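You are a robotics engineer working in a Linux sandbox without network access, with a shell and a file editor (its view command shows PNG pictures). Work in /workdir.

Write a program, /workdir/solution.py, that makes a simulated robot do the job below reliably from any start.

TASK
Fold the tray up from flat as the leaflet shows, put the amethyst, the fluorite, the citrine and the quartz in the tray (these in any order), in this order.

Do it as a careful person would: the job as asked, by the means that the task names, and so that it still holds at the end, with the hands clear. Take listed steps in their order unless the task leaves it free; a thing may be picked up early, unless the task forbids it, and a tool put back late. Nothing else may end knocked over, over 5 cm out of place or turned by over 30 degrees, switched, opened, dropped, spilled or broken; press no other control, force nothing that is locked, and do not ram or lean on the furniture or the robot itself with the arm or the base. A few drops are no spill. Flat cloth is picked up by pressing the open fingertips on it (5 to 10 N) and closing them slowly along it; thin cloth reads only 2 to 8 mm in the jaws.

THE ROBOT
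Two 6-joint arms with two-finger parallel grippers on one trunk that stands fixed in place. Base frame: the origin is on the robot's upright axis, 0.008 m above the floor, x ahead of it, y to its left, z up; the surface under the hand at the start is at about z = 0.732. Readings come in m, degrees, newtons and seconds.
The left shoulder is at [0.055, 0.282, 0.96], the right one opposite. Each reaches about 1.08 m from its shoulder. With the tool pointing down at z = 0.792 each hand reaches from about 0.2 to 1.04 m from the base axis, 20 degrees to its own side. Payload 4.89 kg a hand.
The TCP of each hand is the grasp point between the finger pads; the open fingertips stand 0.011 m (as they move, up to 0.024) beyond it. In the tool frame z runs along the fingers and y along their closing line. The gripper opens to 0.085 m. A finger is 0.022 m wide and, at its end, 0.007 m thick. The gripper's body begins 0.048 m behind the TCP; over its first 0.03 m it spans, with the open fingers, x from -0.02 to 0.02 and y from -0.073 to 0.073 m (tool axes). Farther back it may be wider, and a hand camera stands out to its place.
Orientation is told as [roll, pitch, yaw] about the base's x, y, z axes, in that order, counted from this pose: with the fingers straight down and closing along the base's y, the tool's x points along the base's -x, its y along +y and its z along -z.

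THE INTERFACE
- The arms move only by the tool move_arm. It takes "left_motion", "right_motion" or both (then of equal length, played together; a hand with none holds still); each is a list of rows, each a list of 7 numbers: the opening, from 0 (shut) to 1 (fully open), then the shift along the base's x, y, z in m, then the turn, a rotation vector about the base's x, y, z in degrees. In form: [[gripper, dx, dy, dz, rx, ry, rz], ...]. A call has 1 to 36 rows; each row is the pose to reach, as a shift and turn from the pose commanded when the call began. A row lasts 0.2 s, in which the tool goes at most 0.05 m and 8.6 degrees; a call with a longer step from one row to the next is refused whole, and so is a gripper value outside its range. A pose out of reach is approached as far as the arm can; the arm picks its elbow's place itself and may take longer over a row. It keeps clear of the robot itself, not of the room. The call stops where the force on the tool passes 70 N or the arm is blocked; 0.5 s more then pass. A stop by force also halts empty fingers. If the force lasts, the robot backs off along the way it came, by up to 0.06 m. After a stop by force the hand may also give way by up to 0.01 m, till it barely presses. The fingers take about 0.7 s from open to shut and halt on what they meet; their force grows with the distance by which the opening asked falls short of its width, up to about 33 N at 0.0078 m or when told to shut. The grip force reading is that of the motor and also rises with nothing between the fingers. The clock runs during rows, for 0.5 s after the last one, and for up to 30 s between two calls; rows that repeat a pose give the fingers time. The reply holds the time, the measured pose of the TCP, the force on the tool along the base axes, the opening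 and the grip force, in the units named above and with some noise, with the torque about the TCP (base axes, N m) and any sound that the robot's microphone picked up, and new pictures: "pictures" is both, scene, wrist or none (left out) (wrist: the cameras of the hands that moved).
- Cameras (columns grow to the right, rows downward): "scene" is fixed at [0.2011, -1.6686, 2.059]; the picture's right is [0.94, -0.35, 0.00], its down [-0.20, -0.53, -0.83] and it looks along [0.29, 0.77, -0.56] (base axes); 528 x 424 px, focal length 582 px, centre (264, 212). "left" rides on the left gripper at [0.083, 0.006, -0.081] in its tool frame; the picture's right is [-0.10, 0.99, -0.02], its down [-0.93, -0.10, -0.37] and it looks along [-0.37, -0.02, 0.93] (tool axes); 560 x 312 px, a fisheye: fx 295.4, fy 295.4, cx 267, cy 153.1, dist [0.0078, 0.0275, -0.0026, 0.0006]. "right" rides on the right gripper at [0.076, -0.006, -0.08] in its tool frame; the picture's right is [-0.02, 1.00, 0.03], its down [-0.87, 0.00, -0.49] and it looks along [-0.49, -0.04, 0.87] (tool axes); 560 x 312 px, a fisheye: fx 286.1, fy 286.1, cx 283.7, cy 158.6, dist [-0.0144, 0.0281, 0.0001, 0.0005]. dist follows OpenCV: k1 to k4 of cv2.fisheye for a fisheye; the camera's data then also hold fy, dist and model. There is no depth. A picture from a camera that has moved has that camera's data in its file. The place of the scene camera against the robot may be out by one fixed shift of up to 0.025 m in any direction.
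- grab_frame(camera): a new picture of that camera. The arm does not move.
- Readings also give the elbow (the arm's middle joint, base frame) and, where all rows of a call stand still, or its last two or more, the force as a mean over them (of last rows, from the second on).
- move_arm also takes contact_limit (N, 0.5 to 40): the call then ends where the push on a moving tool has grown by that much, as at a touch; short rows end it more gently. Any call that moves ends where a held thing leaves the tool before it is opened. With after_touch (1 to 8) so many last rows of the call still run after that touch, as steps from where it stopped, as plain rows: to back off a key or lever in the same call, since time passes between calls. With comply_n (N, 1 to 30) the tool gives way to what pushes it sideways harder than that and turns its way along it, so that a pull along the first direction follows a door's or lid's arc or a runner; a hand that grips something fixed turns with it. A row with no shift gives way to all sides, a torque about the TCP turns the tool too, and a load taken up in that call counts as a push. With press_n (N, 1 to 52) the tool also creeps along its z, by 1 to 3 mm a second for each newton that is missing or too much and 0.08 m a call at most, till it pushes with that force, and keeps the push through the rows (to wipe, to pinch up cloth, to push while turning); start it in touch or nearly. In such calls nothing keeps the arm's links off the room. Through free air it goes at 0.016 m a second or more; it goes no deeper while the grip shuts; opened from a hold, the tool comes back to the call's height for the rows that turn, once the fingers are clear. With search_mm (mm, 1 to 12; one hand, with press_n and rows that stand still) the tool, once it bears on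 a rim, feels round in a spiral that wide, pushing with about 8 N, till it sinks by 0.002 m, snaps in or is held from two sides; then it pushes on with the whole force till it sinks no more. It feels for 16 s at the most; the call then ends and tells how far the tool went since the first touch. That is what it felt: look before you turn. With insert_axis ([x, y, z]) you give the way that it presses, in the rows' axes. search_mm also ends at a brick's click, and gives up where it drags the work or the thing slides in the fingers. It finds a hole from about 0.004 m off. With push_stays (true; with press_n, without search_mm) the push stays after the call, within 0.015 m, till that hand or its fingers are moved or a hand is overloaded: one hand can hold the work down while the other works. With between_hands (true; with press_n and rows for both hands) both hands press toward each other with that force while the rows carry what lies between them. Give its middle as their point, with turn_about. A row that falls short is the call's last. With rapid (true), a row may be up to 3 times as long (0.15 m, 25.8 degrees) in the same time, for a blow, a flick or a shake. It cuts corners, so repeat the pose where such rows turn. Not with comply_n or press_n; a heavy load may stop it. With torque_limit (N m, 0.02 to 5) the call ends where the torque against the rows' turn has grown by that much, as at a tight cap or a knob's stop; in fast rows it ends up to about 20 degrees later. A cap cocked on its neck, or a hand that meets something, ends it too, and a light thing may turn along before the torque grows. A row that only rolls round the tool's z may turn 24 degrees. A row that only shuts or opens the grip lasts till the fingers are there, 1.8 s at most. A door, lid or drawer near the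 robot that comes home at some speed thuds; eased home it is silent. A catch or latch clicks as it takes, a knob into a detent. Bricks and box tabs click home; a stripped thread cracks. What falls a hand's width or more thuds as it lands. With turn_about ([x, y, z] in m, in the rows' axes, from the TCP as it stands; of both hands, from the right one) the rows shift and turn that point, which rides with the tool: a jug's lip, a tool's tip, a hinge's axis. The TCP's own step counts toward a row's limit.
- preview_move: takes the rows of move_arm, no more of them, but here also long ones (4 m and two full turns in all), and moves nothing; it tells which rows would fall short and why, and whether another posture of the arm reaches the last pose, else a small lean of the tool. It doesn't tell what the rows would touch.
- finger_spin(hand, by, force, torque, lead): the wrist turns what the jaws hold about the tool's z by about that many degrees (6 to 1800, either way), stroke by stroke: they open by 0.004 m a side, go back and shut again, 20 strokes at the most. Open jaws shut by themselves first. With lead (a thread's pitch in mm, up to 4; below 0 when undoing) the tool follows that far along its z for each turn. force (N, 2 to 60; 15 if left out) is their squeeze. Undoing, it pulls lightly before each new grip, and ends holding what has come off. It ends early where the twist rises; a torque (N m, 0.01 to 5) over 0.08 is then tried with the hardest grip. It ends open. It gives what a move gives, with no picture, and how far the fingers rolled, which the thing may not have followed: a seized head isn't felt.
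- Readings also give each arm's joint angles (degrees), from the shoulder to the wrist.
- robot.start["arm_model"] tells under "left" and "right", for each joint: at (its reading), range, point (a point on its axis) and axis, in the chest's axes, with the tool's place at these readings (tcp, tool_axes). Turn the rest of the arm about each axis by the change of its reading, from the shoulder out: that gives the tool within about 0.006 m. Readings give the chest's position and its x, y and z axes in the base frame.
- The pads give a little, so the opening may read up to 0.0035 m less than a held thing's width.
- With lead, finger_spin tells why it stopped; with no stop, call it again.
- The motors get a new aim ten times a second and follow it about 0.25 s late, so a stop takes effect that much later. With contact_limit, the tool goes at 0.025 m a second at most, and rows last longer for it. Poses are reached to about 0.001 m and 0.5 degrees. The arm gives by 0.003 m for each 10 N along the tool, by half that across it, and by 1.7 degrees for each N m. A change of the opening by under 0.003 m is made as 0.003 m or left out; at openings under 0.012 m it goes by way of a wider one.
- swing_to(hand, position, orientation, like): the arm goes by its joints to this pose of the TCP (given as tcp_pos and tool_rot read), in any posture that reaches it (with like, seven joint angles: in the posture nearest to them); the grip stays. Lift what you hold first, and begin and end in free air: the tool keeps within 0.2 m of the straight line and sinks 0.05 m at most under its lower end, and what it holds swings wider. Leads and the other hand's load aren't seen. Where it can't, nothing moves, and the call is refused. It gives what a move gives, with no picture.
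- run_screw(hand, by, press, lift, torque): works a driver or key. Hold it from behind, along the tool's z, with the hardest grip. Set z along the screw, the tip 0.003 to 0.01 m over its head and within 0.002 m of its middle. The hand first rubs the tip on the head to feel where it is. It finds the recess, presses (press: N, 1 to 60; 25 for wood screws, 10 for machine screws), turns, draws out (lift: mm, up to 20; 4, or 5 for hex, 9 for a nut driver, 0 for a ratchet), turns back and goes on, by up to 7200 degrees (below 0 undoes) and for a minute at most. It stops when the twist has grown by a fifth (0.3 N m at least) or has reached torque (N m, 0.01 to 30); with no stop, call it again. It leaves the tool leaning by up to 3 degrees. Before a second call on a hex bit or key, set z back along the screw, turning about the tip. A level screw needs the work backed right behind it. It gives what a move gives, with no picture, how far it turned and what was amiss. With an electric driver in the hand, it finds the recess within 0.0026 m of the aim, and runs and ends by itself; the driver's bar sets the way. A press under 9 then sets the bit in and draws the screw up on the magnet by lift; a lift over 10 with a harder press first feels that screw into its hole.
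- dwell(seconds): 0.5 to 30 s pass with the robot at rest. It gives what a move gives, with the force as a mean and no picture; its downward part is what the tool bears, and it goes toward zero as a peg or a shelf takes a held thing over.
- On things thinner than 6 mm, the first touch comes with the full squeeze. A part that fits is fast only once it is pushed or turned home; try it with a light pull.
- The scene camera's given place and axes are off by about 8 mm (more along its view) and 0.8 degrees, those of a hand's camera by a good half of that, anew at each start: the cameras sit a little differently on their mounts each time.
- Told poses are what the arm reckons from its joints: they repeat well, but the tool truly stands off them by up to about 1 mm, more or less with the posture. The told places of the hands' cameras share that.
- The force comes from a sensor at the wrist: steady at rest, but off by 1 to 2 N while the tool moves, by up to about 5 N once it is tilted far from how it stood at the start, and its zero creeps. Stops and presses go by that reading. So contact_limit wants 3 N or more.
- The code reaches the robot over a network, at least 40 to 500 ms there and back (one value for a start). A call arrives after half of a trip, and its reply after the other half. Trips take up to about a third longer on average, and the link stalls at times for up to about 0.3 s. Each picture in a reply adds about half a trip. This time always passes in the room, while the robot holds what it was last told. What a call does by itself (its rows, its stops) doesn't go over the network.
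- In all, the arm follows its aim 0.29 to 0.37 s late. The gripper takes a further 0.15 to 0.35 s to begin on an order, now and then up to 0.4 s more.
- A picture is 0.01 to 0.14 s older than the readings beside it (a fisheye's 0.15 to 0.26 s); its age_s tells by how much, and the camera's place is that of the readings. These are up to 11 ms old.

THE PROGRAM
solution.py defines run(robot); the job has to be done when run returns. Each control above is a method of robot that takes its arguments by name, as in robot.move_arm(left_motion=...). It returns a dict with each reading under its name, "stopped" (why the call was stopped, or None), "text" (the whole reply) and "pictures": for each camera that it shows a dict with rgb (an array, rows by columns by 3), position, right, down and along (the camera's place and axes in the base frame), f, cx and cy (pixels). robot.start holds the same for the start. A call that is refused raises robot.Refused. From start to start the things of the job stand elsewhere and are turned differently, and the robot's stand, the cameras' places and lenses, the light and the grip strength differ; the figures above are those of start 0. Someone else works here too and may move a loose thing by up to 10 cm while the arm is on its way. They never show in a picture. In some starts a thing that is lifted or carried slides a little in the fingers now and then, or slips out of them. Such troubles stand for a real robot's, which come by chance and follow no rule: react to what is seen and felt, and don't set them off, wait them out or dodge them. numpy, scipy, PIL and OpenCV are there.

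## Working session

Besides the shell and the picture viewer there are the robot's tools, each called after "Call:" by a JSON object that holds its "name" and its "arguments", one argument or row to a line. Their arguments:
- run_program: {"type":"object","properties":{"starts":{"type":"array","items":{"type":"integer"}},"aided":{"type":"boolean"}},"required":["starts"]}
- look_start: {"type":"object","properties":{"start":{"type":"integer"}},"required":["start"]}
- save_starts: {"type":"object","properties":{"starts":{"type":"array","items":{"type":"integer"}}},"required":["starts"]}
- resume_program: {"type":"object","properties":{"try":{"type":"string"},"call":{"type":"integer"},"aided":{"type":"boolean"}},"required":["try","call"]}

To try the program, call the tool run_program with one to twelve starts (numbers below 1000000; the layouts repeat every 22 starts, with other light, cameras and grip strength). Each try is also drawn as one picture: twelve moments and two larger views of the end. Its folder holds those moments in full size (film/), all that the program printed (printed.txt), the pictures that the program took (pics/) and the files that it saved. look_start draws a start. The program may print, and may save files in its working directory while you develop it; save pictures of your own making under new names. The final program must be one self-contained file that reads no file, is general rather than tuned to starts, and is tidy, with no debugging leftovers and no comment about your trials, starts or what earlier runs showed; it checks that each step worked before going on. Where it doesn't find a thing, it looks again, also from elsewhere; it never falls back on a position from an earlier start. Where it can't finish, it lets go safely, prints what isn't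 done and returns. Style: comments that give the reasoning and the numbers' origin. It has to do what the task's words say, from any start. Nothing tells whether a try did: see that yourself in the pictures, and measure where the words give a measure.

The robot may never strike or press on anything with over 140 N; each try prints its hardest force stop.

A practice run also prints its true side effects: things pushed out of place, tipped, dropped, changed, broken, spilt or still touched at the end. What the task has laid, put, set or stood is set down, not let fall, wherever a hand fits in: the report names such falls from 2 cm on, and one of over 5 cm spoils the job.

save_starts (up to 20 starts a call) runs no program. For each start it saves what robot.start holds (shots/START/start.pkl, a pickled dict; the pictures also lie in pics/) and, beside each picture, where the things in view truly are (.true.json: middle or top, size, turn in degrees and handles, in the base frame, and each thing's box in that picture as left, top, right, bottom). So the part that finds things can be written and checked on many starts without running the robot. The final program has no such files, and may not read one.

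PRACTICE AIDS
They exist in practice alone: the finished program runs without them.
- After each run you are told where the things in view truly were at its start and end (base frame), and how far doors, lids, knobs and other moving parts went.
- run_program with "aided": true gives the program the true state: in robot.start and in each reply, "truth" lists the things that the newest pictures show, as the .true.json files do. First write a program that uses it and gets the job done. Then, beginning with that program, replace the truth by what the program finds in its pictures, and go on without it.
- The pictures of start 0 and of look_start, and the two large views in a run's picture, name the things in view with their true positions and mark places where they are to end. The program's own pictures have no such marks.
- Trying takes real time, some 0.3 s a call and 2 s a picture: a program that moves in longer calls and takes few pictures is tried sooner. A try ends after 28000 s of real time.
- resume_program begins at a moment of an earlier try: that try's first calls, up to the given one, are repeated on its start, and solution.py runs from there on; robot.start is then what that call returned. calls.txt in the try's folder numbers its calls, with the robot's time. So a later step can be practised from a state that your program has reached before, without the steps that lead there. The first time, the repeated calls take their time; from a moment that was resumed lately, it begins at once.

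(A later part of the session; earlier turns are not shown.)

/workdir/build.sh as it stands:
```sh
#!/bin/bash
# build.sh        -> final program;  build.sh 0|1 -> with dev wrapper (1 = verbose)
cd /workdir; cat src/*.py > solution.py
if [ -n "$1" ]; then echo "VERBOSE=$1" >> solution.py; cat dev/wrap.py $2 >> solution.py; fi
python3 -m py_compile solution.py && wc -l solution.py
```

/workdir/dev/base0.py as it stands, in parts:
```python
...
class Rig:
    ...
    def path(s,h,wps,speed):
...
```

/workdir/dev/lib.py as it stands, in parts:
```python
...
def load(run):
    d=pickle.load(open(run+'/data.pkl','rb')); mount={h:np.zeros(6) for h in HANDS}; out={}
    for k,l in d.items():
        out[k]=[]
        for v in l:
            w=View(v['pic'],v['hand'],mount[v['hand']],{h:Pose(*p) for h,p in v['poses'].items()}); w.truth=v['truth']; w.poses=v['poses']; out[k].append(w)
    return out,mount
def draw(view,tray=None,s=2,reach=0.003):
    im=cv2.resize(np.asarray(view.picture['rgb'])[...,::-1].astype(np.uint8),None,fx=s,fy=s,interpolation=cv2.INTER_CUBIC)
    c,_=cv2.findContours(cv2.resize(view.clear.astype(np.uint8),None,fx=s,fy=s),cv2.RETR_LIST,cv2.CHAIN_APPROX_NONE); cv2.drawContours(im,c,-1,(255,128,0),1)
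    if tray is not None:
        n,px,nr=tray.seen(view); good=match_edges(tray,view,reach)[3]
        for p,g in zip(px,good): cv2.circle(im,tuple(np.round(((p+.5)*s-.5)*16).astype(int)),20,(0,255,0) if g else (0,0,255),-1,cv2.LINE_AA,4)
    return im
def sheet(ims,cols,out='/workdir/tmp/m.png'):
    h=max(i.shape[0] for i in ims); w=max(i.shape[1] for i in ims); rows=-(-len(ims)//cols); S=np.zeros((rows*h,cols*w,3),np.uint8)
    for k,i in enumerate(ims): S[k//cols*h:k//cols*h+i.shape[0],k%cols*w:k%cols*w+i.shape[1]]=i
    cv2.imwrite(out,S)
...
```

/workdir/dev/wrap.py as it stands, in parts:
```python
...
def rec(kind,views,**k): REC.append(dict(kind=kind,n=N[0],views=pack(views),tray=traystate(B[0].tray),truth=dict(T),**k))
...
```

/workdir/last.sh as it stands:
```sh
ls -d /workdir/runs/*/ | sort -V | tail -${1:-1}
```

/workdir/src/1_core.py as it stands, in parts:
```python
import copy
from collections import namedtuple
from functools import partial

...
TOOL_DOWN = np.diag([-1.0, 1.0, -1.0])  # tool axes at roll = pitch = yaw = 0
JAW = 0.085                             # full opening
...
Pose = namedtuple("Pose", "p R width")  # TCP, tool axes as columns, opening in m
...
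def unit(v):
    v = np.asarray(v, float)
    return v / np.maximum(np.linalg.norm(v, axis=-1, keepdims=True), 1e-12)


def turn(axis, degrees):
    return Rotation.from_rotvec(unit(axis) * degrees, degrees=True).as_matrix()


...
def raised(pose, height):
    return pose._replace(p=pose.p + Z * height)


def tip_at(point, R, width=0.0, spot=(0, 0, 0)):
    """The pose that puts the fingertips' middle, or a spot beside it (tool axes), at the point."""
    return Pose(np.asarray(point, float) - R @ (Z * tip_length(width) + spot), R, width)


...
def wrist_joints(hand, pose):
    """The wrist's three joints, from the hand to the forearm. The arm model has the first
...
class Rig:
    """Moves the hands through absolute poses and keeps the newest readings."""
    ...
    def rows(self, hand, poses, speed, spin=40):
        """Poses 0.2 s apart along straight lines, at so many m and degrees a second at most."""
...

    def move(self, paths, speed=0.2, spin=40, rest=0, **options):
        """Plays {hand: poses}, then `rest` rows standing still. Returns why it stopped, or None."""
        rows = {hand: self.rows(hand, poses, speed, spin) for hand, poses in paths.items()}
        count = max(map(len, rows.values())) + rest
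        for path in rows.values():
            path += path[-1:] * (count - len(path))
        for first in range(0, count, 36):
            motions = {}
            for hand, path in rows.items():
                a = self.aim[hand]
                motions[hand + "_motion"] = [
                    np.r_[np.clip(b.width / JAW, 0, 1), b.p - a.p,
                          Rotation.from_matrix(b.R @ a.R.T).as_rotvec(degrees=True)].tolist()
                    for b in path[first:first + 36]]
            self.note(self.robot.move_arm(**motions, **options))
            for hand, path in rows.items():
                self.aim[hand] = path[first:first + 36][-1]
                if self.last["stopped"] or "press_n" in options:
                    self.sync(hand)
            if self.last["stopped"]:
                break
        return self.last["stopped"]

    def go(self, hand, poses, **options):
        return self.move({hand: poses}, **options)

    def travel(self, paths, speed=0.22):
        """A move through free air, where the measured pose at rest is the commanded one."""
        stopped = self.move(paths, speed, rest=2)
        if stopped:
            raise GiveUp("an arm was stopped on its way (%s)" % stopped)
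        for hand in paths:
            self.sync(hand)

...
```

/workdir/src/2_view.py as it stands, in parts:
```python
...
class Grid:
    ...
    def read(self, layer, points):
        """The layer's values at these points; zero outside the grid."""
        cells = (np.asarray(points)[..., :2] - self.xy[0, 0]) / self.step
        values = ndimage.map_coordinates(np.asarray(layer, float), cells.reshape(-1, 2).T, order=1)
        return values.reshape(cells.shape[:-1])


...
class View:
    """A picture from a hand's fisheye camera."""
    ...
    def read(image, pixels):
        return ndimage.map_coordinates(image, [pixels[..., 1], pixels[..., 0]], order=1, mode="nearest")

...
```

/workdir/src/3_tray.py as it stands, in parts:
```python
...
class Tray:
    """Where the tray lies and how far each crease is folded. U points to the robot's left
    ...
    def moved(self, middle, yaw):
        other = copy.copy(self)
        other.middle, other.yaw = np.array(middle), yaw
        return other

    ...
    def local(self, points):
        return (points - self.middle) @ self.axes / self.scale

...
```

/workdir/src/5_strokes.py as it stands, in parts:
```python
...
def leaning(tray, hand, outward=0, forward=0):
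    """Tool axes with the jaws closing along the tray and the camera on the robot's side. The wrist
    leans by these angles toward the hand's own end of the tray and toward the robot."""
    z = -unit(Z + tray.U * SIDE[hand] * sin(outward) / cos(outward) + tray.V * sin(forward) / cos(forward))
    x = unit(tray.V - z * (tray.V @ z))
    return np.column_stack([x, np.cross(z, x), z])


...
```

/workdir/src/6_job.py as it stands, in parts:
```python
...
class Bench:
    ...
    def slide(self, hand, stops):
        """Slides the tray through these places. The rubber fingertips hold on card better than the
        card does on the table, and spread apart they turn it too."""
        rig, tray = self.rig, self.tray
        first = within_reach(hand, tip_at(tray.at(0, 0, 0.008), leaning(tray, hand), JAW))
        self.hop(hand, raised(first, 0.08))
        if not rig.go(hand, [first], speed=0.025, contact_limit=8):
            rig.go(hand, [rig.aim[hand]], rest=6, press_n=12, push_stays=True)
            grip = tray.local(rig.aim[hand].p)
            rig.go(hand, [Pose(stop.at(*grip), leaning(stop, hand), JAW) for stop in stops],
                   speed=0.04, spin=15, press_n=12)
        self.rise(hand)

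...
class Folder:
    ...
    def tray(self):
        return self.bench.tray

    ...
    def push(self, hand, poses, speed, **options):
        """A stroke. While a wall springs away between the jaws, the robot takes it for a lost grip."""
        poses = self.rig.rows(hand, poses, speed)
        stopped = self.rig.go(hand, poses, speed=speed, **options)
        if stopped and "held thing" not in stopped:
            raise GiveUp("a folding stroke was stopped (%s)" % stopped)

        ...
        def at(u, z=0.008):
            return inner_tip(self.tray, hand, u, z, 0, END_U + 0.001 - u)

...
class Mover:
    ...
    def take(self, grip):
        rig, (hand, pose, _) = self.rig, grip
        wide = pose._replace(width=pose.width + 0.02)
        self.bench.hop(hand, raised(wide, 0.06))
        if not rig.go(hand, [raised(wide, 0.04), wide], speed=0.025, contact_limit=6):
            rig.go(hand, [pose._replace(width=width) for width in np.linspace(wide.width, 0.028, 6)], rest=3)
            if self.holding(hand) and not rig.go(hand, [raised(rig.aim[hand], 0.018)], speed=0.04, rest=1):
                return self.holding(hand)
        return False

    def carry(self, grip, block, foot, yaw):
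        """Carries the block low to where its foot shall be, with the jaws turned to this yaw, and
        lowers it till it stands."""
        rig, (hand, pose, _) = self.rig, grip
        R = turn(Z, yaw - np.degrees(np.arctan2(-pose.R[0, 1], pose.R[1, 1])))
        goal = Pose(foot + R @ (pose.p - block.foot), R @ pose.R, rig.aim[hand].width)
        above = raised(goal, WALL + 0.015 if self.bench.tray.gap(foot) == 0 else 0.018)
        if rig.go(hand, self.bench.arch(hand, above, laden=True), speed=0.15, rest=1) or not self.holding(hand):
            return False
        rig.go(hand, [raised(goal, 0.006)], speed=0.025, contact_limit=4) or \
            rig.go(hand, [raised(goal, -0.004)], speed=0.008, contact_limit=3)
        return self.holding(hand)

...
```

Call:
{"name": "run_program", "arguments": {
  "starts": [110],
  "aided": true
}}

```text
start 110: the program ran to its end; ended at 200 s after 95 calls; force stops 0; side effects: mn tray hangs over the edge; picture: runs/025_start110/film.png
truly, at the start (base frame, m): tray middle [0.842, 0.044, 0.733], turned -106.0 degrees; amethyst middle [0.997, 0.379, 0.753], turned 118.0 degrees; tray inside top [0.846, 0.042, 0.735], turned -106.0 degrees; fluorite middle [0.695, 0.186, 0.754], turned 96.0 degrees; citrine middle [0.824, -0.307, 0.754], turned 114.0 degrees; quartz middle [0.724, -0.272, 0.752], turned 90.0 degrees; tray right inner wall middle [0.791, -0.131, 0.733], turned to 0.0 degrees (shut 90.0, open 0.0); tray right wall top middle [0.799, -0.105, 0.733], turned to 0.0 degrees (shut 90.0, open 0.0); tray right front ear middle [0.718, -0.056, 0.733], turned to 0.0 degrees (shut 90.0, open 0.0); tray right outer wall middle [0.807, -0.079, 0.733], turned to 0.0 degrees (shut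 90.0, open 0.0); mounted finch middle [0.915, -0.512, 0.809], turned -148.0 degrees; tray left front ear middle [0.79, 0.194, 0.733], turned to 0.0 degrees (shut 90.0, open 0.0); tray right back ear middle [0.894, -0.107, 0.733], turned to 0.0 degrees (shut 90.0, open 0.0); tray front wall middle [0.752, 0.069, 0.733], turned to 0.0 degrees (shut 90.0, open 0.0)
truly, at the end (base frame, m): tray middle [0.623, 0.021, 0.733], turned -93.0 degrees; amethyst middle [0.997, 0.379, 0.753], turned 118.0 degrees; tray inside top [0.627, 0.021, 0.735], turned -93.0 degrees; fluorite middle [0.748, 0.336, 0.754], turned 180.0 degrees; citrine middle [0.824, -0.307, 0.754], turned 114.0 degrees; quartz middle [0.724, -0.272, 0.752], turned 90.0 degrees; tray left inner wall middle [0.633, 0.203, 0.734], turned to -0.0 degrees (shut 90.0, open 0.0)
truly, parts that move: tray right inner wall turns from 90 (shut) to 0 (open) degrees: 0 at the start, 0 to 0 on the way, -0 at the end; tray right wall top turns from 90 (shut) to 0 (open) degrees: 0 at the start, 0 to 0 on the way, -0 at the end; tray right front ear turns from 90 (shut) to 0 (open) degrees: 0 at the start, 0 to 0 on the way, 0 at the end; tray right outer wall turns from 90 (shut) to 0 (open) degrees: 0 at the start, 0 to 0.1 on the way, 0.1 at the end; tray left front ear turns from 90 (shut) to 0 (open) degrees: 0 at the start, 0 to 0 on the way, 0 at the end; tray right back ear turns from 90 (shut) to 0 (open) degrees: 0 at the start, 0 to 0 on the way, 0 at the end; tray front wall turns from 90 (shut) to 0 (open) degrees: 0 at the start, 0 to 0.1 on the way, 0.1 at the end; tray left outer wall turns from 90 (shut) to 0 (open) degrees: 0 at the start, 0 to 0 on the way, 0 at the end
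Stopped: the tray doesn't slide to where it is wanted. Not done: folding the tray, amethyst, fluorite, citrine, quartz.
```

```bash
cd /workdir && cut -c1-220 runs/025_start110/log.txt; sed -n 56,66p runs/025_start110/calls.txt | cut -c1-200
```

```text
#11 t13 search_tray  L-0,0,-0/0 R-0,-1,0/0 | tray=(842,44,733,-106,0) amet=(997,379,753,118,0) fluo=(695,186,754,96,0) citr=(824,-307,754,114,0) quar=(724,-272,752,90,0)
#11 t13 fit_tray [1.   0.47 1.   0.64 1.   0.51] err -0.7,-4.7,1.7;-0.1  L-0,0,-0/0 R-0,-1,0/0 | 
#11 t13 sort_out [(0.691, 0.177), (0.721, -0.282), (0.823, -0.312), (1.0, 0.381)] L-0,0,-0/0 R-0,-1,0/0 | 
#23 t45 touch (0,-0,1) L0,0,1/0 R-0,0,0/0 | 
#24 t47 fit_tray [1. 1. 1. 1. 1. 1. 1. 1. 1. 1.] err -1.4,-0.5,0.1;-0.1  L-0,0,0/0 R0,-0,-0/0 | 
#24 t47 sort_out [(0.694, 0.183), (0.724, -0.276), (0.826, -0.309), (1.003, 0.384)] L-0,0,0/0 R0,-0,-0/0 | 
#24 t47 plan_route [0.623 0.02  0.732] 90.0 left L-0,0,0/0 R0,-0,-0/0 | 
#29 t56 find_block [0.693 0.186 0.732] 96 1.00 L-0,0,0/76 R-0,0,0/0 | 
#29 t56 name_mineral fluorite L-0,0,0/76 R-0,0,0/0 | 
#29 t56 choose_grip left [-84.   0.   0.] True L-0,0,0/76 R-0,0,0/0 | 
#33 t69 take True L-0,1,-1/45 R-0,0,0/0 | fluo=(693,186,771,96,0)
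#36 t76 carry True (255,170,3) L-1,0,0/45 R-0,0,0/0 | fluo=(748,336,754,180,0)
#39 t81 let_go  L-0,0,0/53 R-0,0,0/0 | 
#39 t81 move True L-0,0,0/53 R-0,0,0/0 | 
#50 t95 fit_tray [1. 1. 1. 1. 1. 1.] err -1.3,-0.5,0.1;-0.1  L-0,1,-0/0 R-0,-0,0/0 | 
#50 t95 sort_out [(0.724, -0.276), (0.748, 0.339), (0.826, -0.312), (1.0, 0.381)] L-0,1,-0/0 R-0,-0,0/0 | 
#50 t95 plan_route [0.623 0.02  0.732] 90.0 left L-0,1,-0/0 R-0,-0,0/0 | 
#52 t100 fit_tray [1.] err -1.2,-0.4,0.1;-0.1  L0,0,-0/0 R0,0,-0/0 | 
#57 t118 slide  L-1,1,0/85 R0,0,-0/0 | tray=(634,27,733,-97,0)
#60 t123 fit_tray [0.] err 207.6,19.1,0.1;-9.7  L0,0,0/0 R0,0,-0/0 | 
#60 t123 search_tray  L0,0,0/0 R0,0,-0/0 | 
#60 t123 fit_tray [1.] err -1.8,-0.2,0.1;0.1  L0,0,0/0 R0,0,-0/0 | 
#65 t136 slide  L-1,0,-0/85 R-0,-0,0/0 | tray=(625,22,733,-94,0)
#67 t138 fit_tray [1.] err -1.6,0.2,0.1;0.4  L1,1,0/0 R-0,-0,0/0 | 
#72 t151 slide  L-1,1,-0/85 R-0,-0,-0/0 | 
#74 t153 fit_tray [1.] err -1.7,-0.1,0.1;-0.3  L-0,0,-0/0 R-0,-0,-0/0 | 
#79 t165 slide  L-0,1,-0/85 R-0,0,-0/0 | 
#81 t168 fit_tray [1.] err -1.9,-0.3,0.1;-0.3  L-0,0,-0/0 R-0,0,-0/0 | 
#86 t180 slide  L-1,0,-0/85 R-0,0,-0/0 | tray=(623,22,733,-93,0)
#88 t182 fit_tray [1.] err -1.2,-0.3,0.1;-0.2  L-1,0,-0/0 R-0,0,-0/0 | 
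#93 t194 slide  L-0,1,-0/85 R-0,0,-0/0 | 
56 116.3 s move_arm
57 118.1 s move_arm
58 119.6 s move_arm
59 122.8 s move_arm
60 122.9 s grab_frame
61 126.5 s move_arm
62 130.4 s move_arm
63 132.6 s move_arm
64 134.2 s move_arm
65 135.9 s move_arm
66 138.5 s move_arm
```

```bash
cd /workdir && python3 - <<'E'
s=open('/workdir/src/6_job.py').read()
s=s.replace('''            grip = tray.local(rig.aim[hand].p)
            rig.go(hand, [Pose(stop.at(*grip), leaning(stop, hand), JAW) for stop in stops],
                   speed=0.04, spin=15, press_n=12)
''','''            grip, (before, last) = tray.local(rig.aim[hand].p), [tray, *stops][-2:]
            # The arm and the fingers give, so the card lags by about 2 mm and 3 degrees.
            beyond = last.moved(last.middle + 0.002 * unit(last.middle - before.middle),
                                last.yaw + np.clip(2 * (last.yaw - before.yaw), -3.5, 3.5))
            rig.go(hand, [Pose(stop.at(*grip), leaning(stop, hand), JAW) for stop in (*stops[:-1], beyond)],
                   speed=0.04, spin=15, rest=2, press_n=12)
            tray.middle, tray.yaw = last.middle.copy(), last.yaw
''')
open('/workdir/src/6_job.py','w').write(s)
E
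./build.sh 1
```

```text
1415 solution.py
```

Call:
{"name": "run_program", "arguments": {
  "starts": [110],
  "aided": true
}}

```text
start 110: the program ran to its end; ended at 188 s after 91 calls; force stops 0; side effects: mn tray hangs over the edge; picture: runs/026_start110/film.png
truly, at the start (base frame, m): tray middle [0.842, 0.044, 0.733], turned -106.0 degrees; amethyst middle [0.997, 0.379, 0.753], turned 118.0 degrees; tray inside top [0.846, 0.042, 0.735], turned -106.0 degrees; fluorite middle [0.695, 0.186, 0.754], turned 96.0 degrees; citrine middle [0.824, -0.307, 0.754], turned 114.0 degrees; quartz middle [0.724, -0.272, 0.752], turned 90.0 degrees; tray right inner wall middle [0.791, -0.131, 0.733], turned to 0.0 degrees (shut 90.0, open 0.0); tray right wall top middle [0.799, -0.105, 0.733], turned to 0.0 degrees (shut 90.0, open 0.0); tray right front ear middle [0.718, -0.056, 0.733], turned to 0.0 degrees (shut 90.0, open 0.0); tray right outer wall middle [0.807, -0.079, 0.733], turned to 0.0 degrees (shut 90.0, open 0.0); mounted finch middle [0.915, -0.512, 0.809], turned -148.0 degrees; tray left front ear middle [0.79, 0.194, 0.733], turned to 0.0 degrees (shut 90.0, open 0.0); tray right back ear middle [0.894, -0.107, 0.733], turned to 0.0 degrees (shut 90.0, open 0.0); tray front wall middle [0.752, 0.069, 0.733], turned to 0.0 degrees (shut 90.0, open 0.0)
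truly, at the end (base frame, m): tray middle [0.624, 0.023, 0.733], turned -92.0 degrees; amethyst middle [0.997, 0.379, 0.753], turned 118.0 degrees; tray inside top [0.628, 0.023, 0.735], turned -92.0 degrees; fluorite middle [0.747, 0.336, 0.754], turned 180.0 degrees; citrine middle [0.824, -0.307, 0.754], turned 114.0 degrees; quartz middle [0.724, -0.272, 0.752], turned 90.0 degrees; tray left inner wall middle [0.632, 0.204, 0.734], turned to -0.0 degrees (shut 90.0, open 0.0)
truly, parts that move: tray right inner wall turns from 90 (shut) to 0 (open) degrees: 0 at the start, 0 to 0 on the way, -0 at the end; tray right wall top turns from 90 (shut) to 0 (open) degrees: 0 at the start, 0 to 0 on the way, -0 at the end; tray right front ear turns from 90 (shut) to 0 (open) degrees: 0 at the start, 0 to 0 on the way, 0 at the end; tray right outer wall turns from 90 (shut) to 0 (open) degrees: 0 at the start, 0 to 0.1 on the way, 0.1 at the end; tray left front ear turns from 90 (shut) to 0 (open) degrees: 0 at the start, 0 to 0 on the way, 0 at the end; tray right back ear turns from 90 (shut) to 0 (open) degrees: 0 at the start, 0 to 0 on the way, 0 at the end; tray front wall turns from 90 (shut) to 0 (open) degrees: 0 at the start, 0 to 0.1 on the way, 0.1 at the end; tray left outer wall turns from 90 (shut) to 0 (open) degrees: 0 at the start, 0 to 0.1 on the way, 0.1 at the end
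Stopped: an arm was stopped on its way (stopped in row 3 (left hand): the held thing left the tool; the commanded pose is now the measured one). Not done: folding the tray, amethyst, fluorite, citrine, quartz.
```

```bash
cd /workdir && tail -n +19 $(./last.sh)/log.txt | cut -c1-190
```

```text
#52 t100 choose_grip left [-87.   0.   0.] True L-0,-0,-0/75 R0,0,-0/0 | 
#56 t114 take True L0,-0,-2/45 R0,-0,-0/0 | fluo=(713,258,772,93,0)
#59 t121 carry True (255,170,3) L-1,-0,0/45 R0,-0,-0/0 | fluo=(747,336,754,180,0)
#62 t127 let_go  L-1,0,-0/53 R0,-0,-0/0 | 
#62 t127 move True L-1,0,-0/53 R0,-0,-0/0 | 
#74 t142 fit_tray [1. 1. 1. 1. 1. 1.] err -1.3,-0.6,0.1;-0.1  L-0,1,-0/0 R-0,-1,-0/0 | 
#74 t142 sort_out [(0.727, -0.264), (0.745, 0.339), (0.829, -0.312), (0.997, 0.384)] L-0,1,-0/0 R-0,-1,-0/0 | 
#74 t142 plan_route [0.623 0.02  0.732] 90.0 left L-0,1,-0/0 R-0,-1,-0/0 | 
#76 t147 fit_tray [1.] err -1.5,-0.7,0.1;-0.1  L-0,1,-0/0 R-0,0,-0/0 | 
#81 t165 slide  L-0,1,0/85 R0,0,-0/0 | tray=(634,28,733,-96,0)
#84 t169 fit_tray [1.] err -1.8,-0.6,0.1;-0.0  L0,1,-0/0 R-0,0,-0/0 | 
#89    >> stopped in row 3 (left hand): the held thing left the tool; the commanded pose is now the measured one
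```

```bash
cd /workdir && sed -n 7,19p $(./last.sh)/log.txt | cut -c1-190; sed -n 82,91p $(./last.sh)/calls.txt
```

```text
#24 t47 plan_route [0.623 0.02  0.732] 90.0 left L-0,-0,0/0 R-0,0,0/0 | 
#29 t57 find_block [0.693 0.186 0.732] 96 1.00 L0,-0,0/76 R-0,0,0/0 | 
#29 t57 name_mineral fluorite L0,-0,0/76 R-0,0,0/0 | 
#29 t57 choose_grip left [-84.   0.   0.] True L0,-0,0/76 R-0,0,0/0 | 
#32 t69 take False L0,0,0/28 R-0,0,0/0 | fluo=(714,258,754,93,0)
#35 t75 let_go  L-0,0,0/36 R-0,-0,0/0 | 
#35 t75 move False L-0,0,0/36 R-0,-0,0/0 | 
#47 t91 fit_tray [1. 1. 1. 1. 1. 1.] err -1.3,-0.6,0.1;-0.1  L-0,0,-0/0 R-0,-0,0/0 | 
#47 t91 sort_out [(0.715, 0.258), (0.724, -0.276), (0.826, -0.312), (1.0, 0.381)] L-0,0,-0/0 R-0,-0,0/0 | 
#47 t91 plan_route [0.623 0.02  0.732] 90.0 left L-0,0,-0/0 R-0,-0,0/0 | 
#52 t100 find_block [0.713 0.257 0.732] 93 1.00 L-0,-0,-0/75 R0,0,-0/0 | 
#52 t100 name_mineral fluorite L-0,-0,-0/75 R0,0,-0/0 | 
#52 t100 choose_grip left [-87.   0.   0.] True L-0,-0,-0/75 R0,0,-0/0 | 
82 166.8 s move_arm
83 169.3 s move_arm
84 169.5 s grab_frame
85 172.4 s move_arm
86 176.6 s move_arm
87 178.7 s move_arm
88 180.7 s move_arm
89 181.8 s move_arm
90 183.2 s move_arm
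91 187.5 s move_arm
```

```bash
cd /workdir && python3 - <<'E'
s=open('/workdir/src/1_core.py').read()
s=s.replace("import copy\n","import copy\nimport re\n")
s=s.replace("def move(self, paths, speed=0.2, spin=40, rest=0, **options):","def move(self, paths, speed=0.2, spin=40, rest=0, laden=False, **options):")
s=s.replace('''            if self.last["stopped"]:
                break
        return self.last["stopped"]
''','''            stopped = self.last["stopped"]
            # Card that parts from both fingers is told as a lost grip; unless laden, that is no trouble.
            parted = stopped and not laden and re.search(r"row (\\d+).*held thing left", stopped)
            if parted:
                done = first + int(parted[1]) - 1
                return self.move({hand: path[done:] for hand, path in rows.items()}, speed, spin, **options)
            if stopped:
                return stopped
        return None
''')
open('/workdir/src/1_core.py','w').write(s)
s=open('/workdir/src/6_job.py').read()
s=s.replace('''        """A stroke. While a wall springs away between the jaws, the robot takes it for a lost grip."""
        poses = self.rig.rows(hand, poses, speed)
''','').replace('''        if stopped and "held thing" not in stopped:''','''        if stopped:''')
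s=s.replace("[raised(rig.aim[hand], 0.018)], speed=0.04, rest=1)","[raised(rig.aim[hand], 0.018)], speed=0.04, rest=1, laden=True)")
s=s.replace("speed=0.15, rest=1) or not","speed=0.15, rest=1, laden=True) or not")
open('/workdir/src/6_job.py','w').write(s)
E
./build.sh 1
```

```text
1420 solution.py
```

Call:
{"name": "run_program", "arguments": {
  "starts": [110],
  "aided": true
}}

```text
start 110: the program ran to its end; ended at 301 s after 125 calls; force stops 0; side effects: mn tray hangs over the edge; picture: runs/027_start110/film.png
truly, at the start (base frame, m): tray middle [0.842, 0.044, 0.733], turned -106.0 degrees; amethyst middle [0.997, 0.379, 0.753], turned 118.0 degrees; tray inside top [0.846, 0.042, 0.735], turned -106.0 degrees; fluorite middle [0.695, 0.186, 0.754], turned 96.0 degrees; citrine middle [0.824, -0.307, 0.754], turned 114.0 degrees; quartz middle [0.724, -0.272, 0.752], turned 90.0 degrees; tray right inner wall middle [0.791, -0.131, 0.733], turned to 0.0 degrees (shut 90.0, open 0.0); tray right wall top middle [0.799, -0.105, 0.733], turned to 0.0 degrees (shut 90.0, open 0.0); tray right front ear middle [0.718, -0.056, 0.733], turned to 0.0 degrees (shut 90.0, open 0.0); tray right outer wall middle [0.807, -0.079, 0.733], turned to 0.0 degrees (shut 90.0, open 0.0); mounted finch middle [0.915, -0.512, 0.809], turned -148.0 degrees; tray left front ear middle [0.79, 0.194, 0.733], turned to 0.0 degrees (shut 90.0, open 0.0); tray right back ear middle [0.894, -0.107, 0.733], turned to 0.0 degrees (shut 90.0, open 0.0); tray front wall middle [0.752, 0.069, 0.733], turned to 0.0 degrees (shut 90.0, open 0.0)
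truly, at the end (base frame, m): tray middle [0.623, 0.023, 0.733], turned -90.0 degrees; amethyst middle [0.997, 0.379, 0.753], turned 118.0 degrees; tray inside top [0.627, 0.023, 0.735], turned -90.0 degrees; fluorite middle [0.748, 0.336, 0.754], turned -180.0 degrees; citrine middle [0.824, -0.307, 0.754], turned 114.0 degrees; quartz middle [0.724, -0.272, 0.752], turned 90.0 degrees; tray left inner wall middle [0.624, 0.204, 0.734], turned to -0.0 degrees (shut 90.0, open 0.0); tray left wall top middle [0.624, 0.177, 0.734], turned to -0.0 degrees (shut 90.0, open 0.0)
truly, parts that move: tray right inner wall turns from 90 (shut) to 0 (open) degrees: 0 at the start, 0 to 0 on the way, -0 at the end; tray right wall top turns from 90 (shut) to 0 (open) degrees: 0 at the start, 0 to 0 on the way, -0 at the end; tray right front ear turns from 90 (shut) to 0 (open) degrees: 0 at the start, 0 to 0 on the way, 0 at the end; tray right outer wall turns from 90 (shut) to 0 (open) degrees: 0 at the start, 0 to 0.1 on the way, 0.1 at the end; tray left front ear turns from 90 (shut) to 0 (open) degrees: 0 at the start, 0 to 0 on the way, 0 at the end; tray right back ear turns from 90 (shut) to 0 (open) degrees: 0 at the start, 0 to 0 on the way, 0 at the end; tray front wall turns from 90 (shut) to 0 (open) degrees: 0 at the start, 0 to 0 on the way, 0 at the end; tray left outer wall turns from 90 (shut) to 0 (open) degrees: 0 at the start, 0 to 0.1 on the way, 0.1 at the end
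Stopped: a crease of the tray (ear) doesn't stay folded. Not done: folding the tray, amethyst, fluorite, citrine, quartz.
```

```bash
cd /workdir && sed -n '/slide/,$p' $(./last.sh)/log.txt | cut -c1-190
```

```text
#57 t120 slide  L-0,0,-0/85 R0,0,0/0 | tray=(634,28,733,-95,0)
#60 t124 fit_tray [1.] err -1.8,-0.4,-0.1;-0.2  L-0,0,-1/0 R0,0,0/0 | 
#65 t137 slide  L-0,0,0/85 R0,0,-0/0 | tray=(624,23,733,-92,0)
#67 t140 fit_tray [1.] err -1.1,-0.7,-0.1;0.4  L-0,0,-1/0 R0,0,-0/0 | 
#70 t148 fit_tray [0.99] err -1.0,-0.7,-0.1;0.5  L0,0,-0/0 R-0,0,-0/0 | 
#74 t158 fit_tray [0.94] err -0.4,-0.5,-0.1;0.5  L-0,0,-1/0 R-6,-1,38/0 | 
#76 t164 touch (-10,-135,-0) L0,0,1/0 R-5,-1,38/0 | 
#81 t173 lift_back_wall  L0,0,-0/0 R-10,-1,39/0 | bw=3 tray=(622,23,733,-90,0)
#84 t178 search_crease bw~87 L-1,0,-0/0 R-9,-1,39/0 | 
#84 t178 fit_tray [0.91] err -0.4,-0.5,-0.1;-0.3 bw~82 lbe~-3 rbe~0 L-1,0,-0/0 R-9,-1,39/0 | 
#86 t187 push (40,-48,19) L-0,1,-0/0 R-8,-0,38/0 | 
#88 t204 push (40,-109,23) L-0,1,-0/0 R-7,0,38/0 | 
#88 t204 bend_back_wall  L-0,1,-0/0 R-7,0,38/0 | 
#91 t208 search_crease bw~82 L-0,1,-1/0 R-6,-0,38/0 | 
#91 t208 fit_tray [0.94] err -0.8,-0.4,-0.1;-0.3 bw~82 lbe~-4 rbe~0 L-0,1,-1/0 R-6,-0,38/0 | 
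#92    >> left hand out of reach, approached as far as the arm can: row 11 (row 11: the arm would meet the robot's body; short by 0.021 m and 0.0 degrees)
#93    >> left hand out of reach, approached as far as the arm can: row 1 (row 1: the arm would meet the robot's body; short by 0.006 m and 0.0 degrees)
#94 t214 push (-2,134,47) L1,1,-2/0 R-6,1,40/0 | 
#96    >> left hand out of reach, approached as far as the arm can: row 2 (row 2: the arm would meet the robot's body; short by 0.006 m and 4.0 degrees)
#96 t231 push (-2,147,61) L1,0,-2/0 R-5,1,40/0 | tray=(624,23,733,-90,0)
#96 t231 bend_front_wall  L1,0,-2/0 R-5,1,40/0 | 
#99 t236 search_crease fw~80 L-1,0,-1/0 R-5,1,40/0 | 
#99 t236 fit_tray [0.77] err -1.3,-0.4,-0.1;-0.1 fw~77 lfe~-1 rfe~7 bw~82 lbe~-4 rbe~0 L-1,0,-1/0 R-5,1,40/0 | 
#101 t245 push (65,49,13) L0,1,-1/0 R-4,1,40/0 | 
#102 t247 push (127,40,13) L0,0,-0/0 R-4,1,40/0 | 
#102 t247 turn_ear  L0,0,-0/0 R-4,1,40/0 | 
#105 t250 search_crease lfe~2 L-0,1,-1/0 R-4,1,40/0 | 
#105 t250 fit_tray [0.78] err -1.1,-0.4,-0.1;-0.2 fw~78 lfe~-1 rfe~9 bw~82 lbe~-4 rbe~0 L-0,1,-1/0 R-4,1,40/0 | 
#107 t259 push (65,48,13) L-0,1,-1/0 R-4,1,40/0 | 
#108 t261 push (126,38,13) L-0,0,-1/0 R-3,1,39/0 | 
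#108 t261 turn_ear  L-0,0,-1/0 R-3,1,39/0 | 
#111 t265 search_crease lfe~1 L-1,1,-1/0 R-3,1,40/0 | 
#111 t265 fit_tray [0.78] err -1.2,-0.2,-0.1;-0.2 fw~78 lfe~-1 rfe~10 bw~82 lbe~-4 rbe~0 L-1,1,-1/0 R-3,1,40/0 | 
#113 t274 push (65,49,14) L-0,1,-1/0 R-3,1,40/0 | 
#114 t276 push (127,39,14) L0,0,-1/0 R-4,1,40/0 | 
#114 t276 turn_ear  L0,0,-1/0 R-4,1,40/0 | 
#117 t280 search_crease lfe~1 L-0,1,-1/0 R-3,1,39/0 | 
#117 t280 fit_tray [0.77] err -1.0,-0.3,-0.1;-0.1 fw~77 lfe~-1 rfe~9 bw~82 lbe~-4 rbe~0 L-0,1,-1/0 R-3,1,39/0 | 
#119 t288 push (65,49,13) L0,1,-1/0 R-3,1,39/0 | 
#120 t291 push (126,39,13) L0,1,-1/0 R-3,1,39/0 | 
#120 t291 turn_ear  L0,1,-1/0 R-3,1,39/0 | 
#123 t294 search_crease lfe~1 L-0,1,-0/0 R-3,1,39/0 | 
#123 t294 fit_tray [0.77] err -0.6,-0.2,-0.1;-0.0 fw~77 lfe~-1 rfe~8 bw~82 lbe~-4 rbe~0 L-0,1,-0/0 R-3,1,39/0 | 
```

```bash
cd /workdir/dev && cat >> lib.py <<'E'
def loadrec(run):
    R=pickle.load(open(glob.glob(f'/workdir/runs/{run}*')[0]+'/rec.pkl','rb'))
    return R
def unpack(r):
    views=[View(dict(p,rgb=cv2.imdecode(p['rgb'],1)),h,m.copy(),{k:Pose(*q) for k,q in poses.items()}) for p,h,m,poses in r['views']]
    t=Tray(0); t.middle,t.yaw,t.scale,t.fold=copy.deepcopy(r['tray']); return views,t
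E
cat > t12.py <<'E'
from lib import *
R=loadrec(sys.argv[1]); ims=[]
for n in map(int,sys.argv[2:]):
    r=[r for r in R if r['n']==n][-1]; V,t=unpack(r)
    for v in V: ims.append(draw(v,t,1.5))
sheet(ims,2)
E
python3 t12.py 027 74 84 91 99
```

```text
(no output)
```

View /workdir/tmp/m.png

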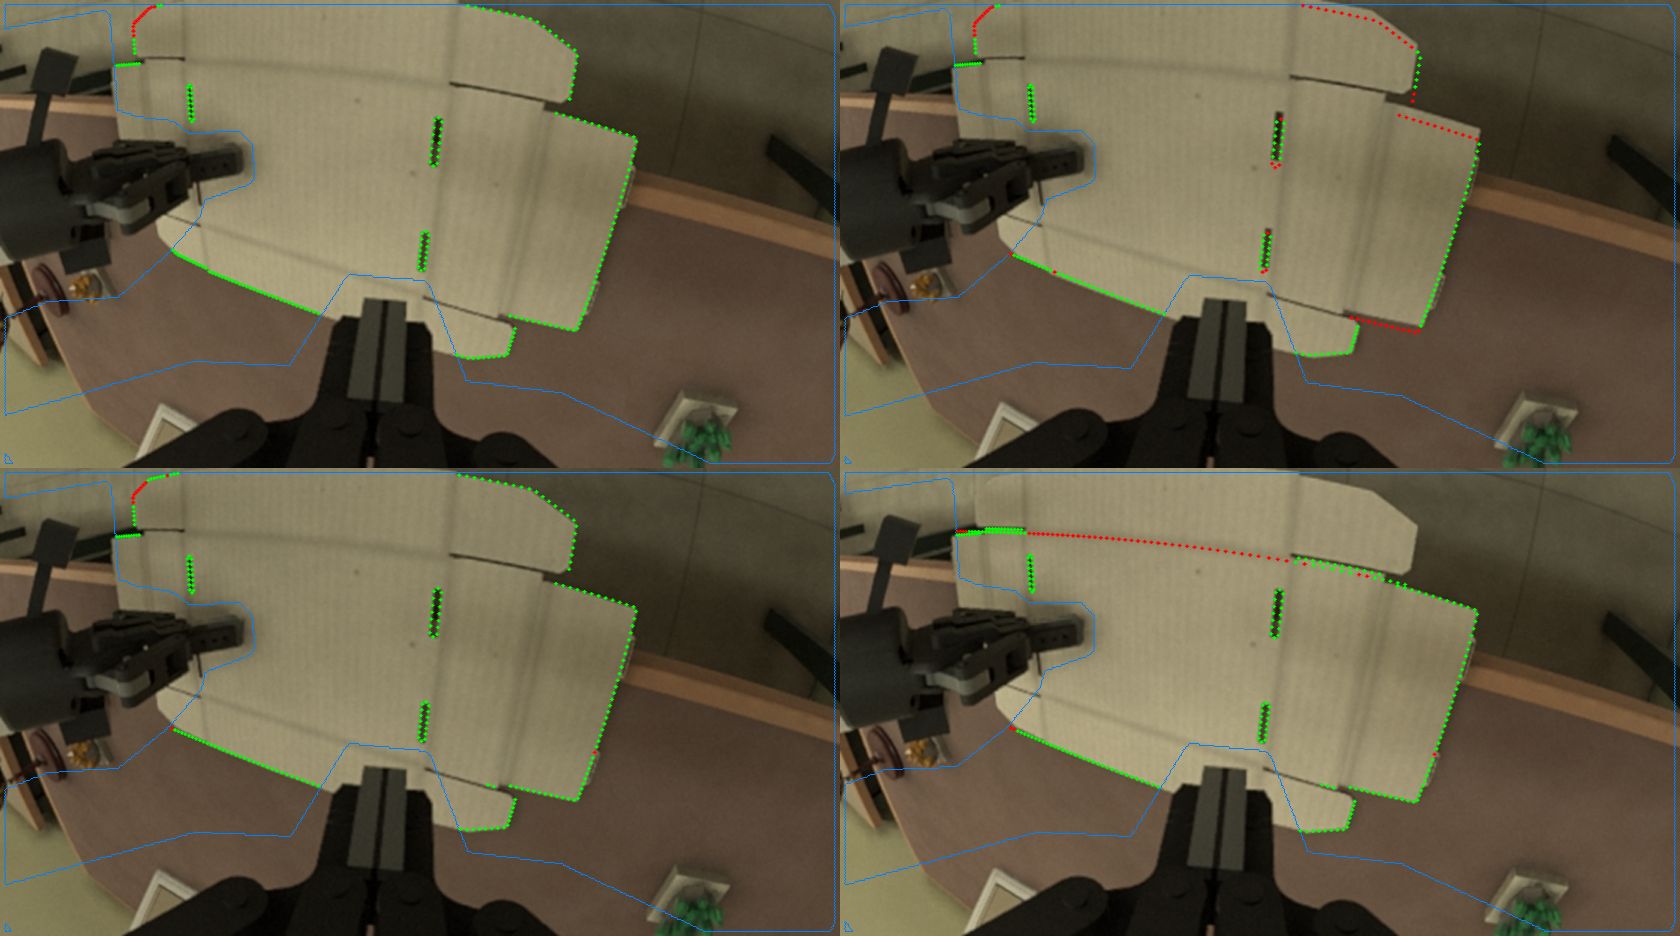

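```bash
cd /workdir
cat > dev/p1.py <<'E'
import pickle
def run(robot):
    rig=Rig(robot); h='left'; out=[]
    rig.travel({'right':[Pose(np.array([0.6,-0.55,1.1]),TOOL_DOWN,0)],'left':[Pose(np.array([0.6,0.15,0.95]),TOOL_DOWN,0)]})
    a=rig.aim[h]
    for y in (-0.2,-0.1,0,0.1,0.2):
        for tilt,yaw in ((60,0),(45,0),(60,20),(60,40),(45,30),(35,0)):
            R=turn(Z,-yaw)@turn(Y,-tilt)@TOOL_DOWN; xs=np.arange(0.6,0.3,-0.01)
            P=[tip_at((x,y,0.74),R) for x in xs]
            r=robot.preview_move(left_motion=[np.r_[0,b.p-a.p,Rotation.from_matrix(b.R@a.R.T).as_rotvec(degrees=True)].tolist() for b in P])
            m=re.search(r'rows? (\d+)',r['text'])
            if m: k=int(m[1])-1; out.append(f"{y} {tilt} {yaw} x={xs[k]:.2f} {wrist_joints(h,P[k]).round(2).tolist()} {re.findall('row [0-9]+: ([^;]*)',r['text'])[:1]}")
            else: out.append(f'{y} {tilt} {yaw} ok')
    open('log.txt','w').write('\n'.join(out)+'\n'+r['text'])
E
cat src/1_core.py dev/p1.py > solution.py
```

```text
(no output)
```

Call:
{"name": "run_program", "arguments": {
  "starts": [110],
  "aided": true
}}

```text
start 110: the program ran to its end; ended at 6 s after 31 calls; force stops 0; side effects: none; picture: runs/028_start110/film.png
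truly, at the start (base frame, m): tray middle [0.842, 0.044, 0.733], turned -106.0 degrees; amethyst middle [0.997, 0.379, 0.753], turned 118.0 degrees; tray inside top [0.846, 0.042, 0.735], turned -106.0 degrees; fluorite middle [0.695, 0.186, 0.754], turned 96.0 degrees; citrine middle [0.824, -0.307, 0.754], turned 114.0 degrees; quartz middle [0.724, -0.272, 0.752], turned 90.0 degrees; tray right inner wall middle [0.791, -0.131, 0.733], turned to 0.0 degrees (shut 90.0, open 0.0); tray right wall top middle [0.799, -0.105, 0.733], turned to 0.0 degrees (shut 90.0, open 0.0); tray right front ear middle [0.718, -0.056, 0.733], turned to 0.0 degrees (shut 90.0, open 0.0); tray right outer wall middle [0.807, -0.079, 0.733], turned to 0.0 degrees (shut 90.0, open 0.0); mounted finch middle [0.915, -0.512, 0.809], turned -148.0 degrees; tray left front ear middle [0.79, 0.194, 0.733], turned to 0.0 degrees (shut 90.0, open 0.0); tray right back ear middle [0.894, -0.107, 0.733], turned to 0.0 degrees (shut 90.0, open 0.0); tray front wall middle [0.752, 0.069, 0.733], turned to 0.0 degrees (shut 90.0, open 0.0)
truly, at the end (base frame, m): tray middle [0.842, 0.044, 0.733], turned -106.0 degrees; amethyst middle [0.997, 0.379, 0.753], turned 118.0 degrees; tray inside top [0.846, 0.042, 0.735], turned -106.0 degrees; fluorite middle [0.695, 0.186, 0.754], turned 96.0 degrees; citrine middle [0.824, -0.307, 0.754], turned 114.0 degrees; quartz middle [0.724, -0.272, 0.752], turned 90.0 degrees; tray front wall middle [0.752, 0.069, 0.733], turned to 0.0 degrees (shut 90.0, open 0.0); tray left front ear middle [0.79, 0.194, 0.733], turned to 0.0 degrees (shut 90.0, open 0.0); tray right front ear middle [0.718, -0.056, 0.733], turned to 0.0 degrees (shut 90.0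, open 0.0); tray left outer wall middle [0.877, 0.166, 0.733], turned to 0.0 degrees (shut 90.0, open 0.0); tray left wall top middle [0.885, 0.192, 0.733], turned to 0.0 degrees (shut 90.0, open 0.0); tray left inner wall middle [0.892, 0.218, 0.733], turned to 0.0 degrees (shut 90.0, open 0.0); tray right outer wall middle [0.807, -0.079, 0.733], turned to 0.0 degrees (shut 90.0, open 0.0); tray right wall top middle [0.799, -0.105, 0.733], turned to 0.0 degrees (shut 90.0, open 0.0); tray right inner wall middle [0.791, -0.131, 0.733], turned to 0.0 degrees (shut 90.0, open 0.0); tray back wall middle [0.931, 0.018, 0.733], turned to 0.0 degrees (shut 90.0, open 0.0)
truly, parts that move: tray right inner wall turns from 90 (shut) to 0 (open) degrees: 0 at the start, 0 to 0 on the way, 0 at the end; tray right wall top turns from 90 (shut) to 0 (open) degrees: 0 at the start, 0 to 0 on the way, 0 at the end; tray right front ear turns from 90 (shut) to 0 (open) degrees: 0 at the start, 0 to 0 on the way, 0 at the end; tray right outer wall turns from 90 (shut) to 0 (open) degrees: 0 at the start, 0 to 0 on the way, 0 at the end; tray left front ear turns from 90 (shut) to 0 (open) degrees: 0 at the start, 0 to 0 on the way, 0 at the end; tray right back ear turns from 90 (shut) to 0 (open) degrees: 0 at the start, 0 to 0 on the way, 0 at the end; tray front wall turns from 90 (shut) to 0 (open) degrees: 0 at the start, 0 to 0 on the way, 0 at the end; tray left outer wall turns from 90 (shut) to 0 (open) degrees: 0 at the start, 0 to 0 on the way, 0 at the end
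```

```bash
cd /workdir && cut -c1-190 $(./last.sh)/log.txt
```

```text
-0.2 60 0 x=0.47 [[0.24, -0.2, 0.87], [0.2, -0.13, 0.81], [0.32, -0.07, 0.81]] ["the arm would meet the robot's body"]
-0.2 45 0 x=0.40 [[0.21, -0.2, 0.93], [0.17, -0.12, 0.89], [0.29, -0.06, 0.89]] ['the arm would meet the other arm']
-0.2 60 20 x=0.45 [[0.23, -0.12, 0.87], [0.2, -0.07, 0.79], [0.31, -0.0, 0.79]] ["the arm would meet the robot's body"]
-0.2 60 40 x=0.41 [[0.23, -0.05, 0.87], [0.2, -0.01, 0.79], [0.31, 0.06, 0.79]] ["the arm would meet the robot's body"]
-0.2 45 30 ok
-0.2 35 0 x=0.36 [[0.21, -0.2, 0.96], [0.17, -0.11, 0.93], [0.28, -0.06, 0.93]] ['the arm would meet the other arm']
-0.1 60 0 x=0.48 [[0.25, -0.1, 0.87], [0.21, -0.04, 0.8], [0.32, 0.03, 0.8]] ["the arm would meet the robot's body"]
-0.1 45 0 x=0.32 [[0.13, -0.1, 0.93], [0.1, -0.01, 0.89], [0.21, 0.03, 0.89]] ["the arm would meet the robot's body"]
-0.1 60 20 x=0.46 [[0.24, -0.02, 0.87], [0.21, 0.02, 0.79], [0.31, 0.1, 0.79]] ["the arm would meet the robot's body"]
-0.1 60 40 x=0.42 [[0.24, 0.05, 0.87], [0.21, 0.08, 0.79], [0.3, 0.17, 0.79]] ["the arm would meet the robot's body"]
-0.1 45 30 ok
-0.1 35 0 x=0.31 [[0.16, -0.1, 0.96], [0.12, -0.01, 0.93], [0.23, 0.04, 0.93]] ["the arm would meet the robot's body"]
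0 60 0 x=0.48 [[0.25, 0.0, 0.87], [0.21, 0.05, 0.8], [0.3, 0.13, 0.8]] ["the arm would meet the robot's body"]
0 45 0 x=0.32 [[0.13, 0.0, 0.93], [0.09, 0.08, 0.89], [0.2, 0.14, 0.89]] ["the arm would meet the robot's body"]
0 60 20 x=0.46 [[0.24, 0.08, 0.87], [0.2, 0.11, 0.79], [0.29, 0.21, 0.79]] ["the arm would meet the robot's body"]
0 60 40 x=0.43 [[0.25, 0.15, 0.87], [0.21, 0.18, 0.79], [0.28, 0.28, 0.79]] ["the arm would meet the robot's body"]
0 45 30 x=0.39 [[0.23, 0.09, 0.93], [0.17, 0.14, 0.86], [0.26, 0.24, 0.86]] ["the arm would meet the robot's body"]
0 35 0 x=0.31 [[0.16, 0.0, 0.96], [0.11, 0.08, 0.92], [0.22, 0.15, 0.92]] ["the arm would meet the robot's body"]
0.1 60 0 x=0.49 [[0.26, 0.1, 0.87], [0.21, 0.14, 0.79], [0.29, 0.24, 0.79]] ["the arm would meet the robot's body"]
0.1 45 0 x=0.32 [[0.13, 0.1, 0.93], [0.08, 0.17, 0.88], [0.19, 0.24, 0.88]] ["the arm would meet the robot's body"]
0.1 60 20 x=0.47 [[0.25, 0.18, 0.87], [0.21, 0.2, 0.79], [0.27, 0.31, 0.79]] ["the arm would meet the robot's body"]
0.1 60 40 x=0.44 [[0.26, 0.25, 0.87], [0.21, 0.26, 0.79], [0.24, 0.38, 0.79]] ["the arm would meet the robot's body"]
0.1 45 30 x=0.40 [[0.24, 0.19, 0.93], [0.17, 0.22, 0.86], [0.23, 0.34, 0.86]] ["the arm would meet the robot's body"]
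0.1 35 0 x=0.31 [[0.16, 0.1, 0.96], [0.1, 0.17, 0.92], [0.2, 0.25, 0.92]] ["the arm would meet the robot's body"]
0.2 60 0 x=0.49 [[0.26, 0.2, 0.87], [0.21, 0.22, 0.79], [0.26, 0.34, 0.79]] ["the arm would meet the robot's body"]
0.2 45 0 x=0.43 [[0.24, 0.2, 0.93], [0.17, 0.23, 0.86], [0.23, 0.35, 0.86]] ["the arm would meet the robot's body"]
0.2 60 20 x=0.49 [[0.27, 0.28, 0.87], [0.22, 0.28, 0.79], [0.23, 0.41, 0.79]] ['joint 4 at its end (1 is at the shoulder)']
0.2 60 40 x=0.50 [[0.32, 0.35, 0.87], [0.26, 0.33, 0.8], [0.23, 0.46, 0.8]] ["the arm would meet the robot's body"]
0.2 45 30 x=0.46 [[0.3, 0.29, 0.93], [0.22, 0.29, 0.86], [0.22, 0.42, 0.86]] ["the arm would meet the robot's body"]
0.2 35 0 x=0.34 [[0.19, 0.2, 0.96], [0.11, 0.24, 0.91], [0.18, 0.35, 0.91]] ["the arm would meet the robot's body"]
left hand would fall short: row 27, 28, 29, 30 (row 27: the arm would meet the robot's body; short by 0.013 m and 0.0 degrees; no clear posture reaches the last pose from here; it does with 
```

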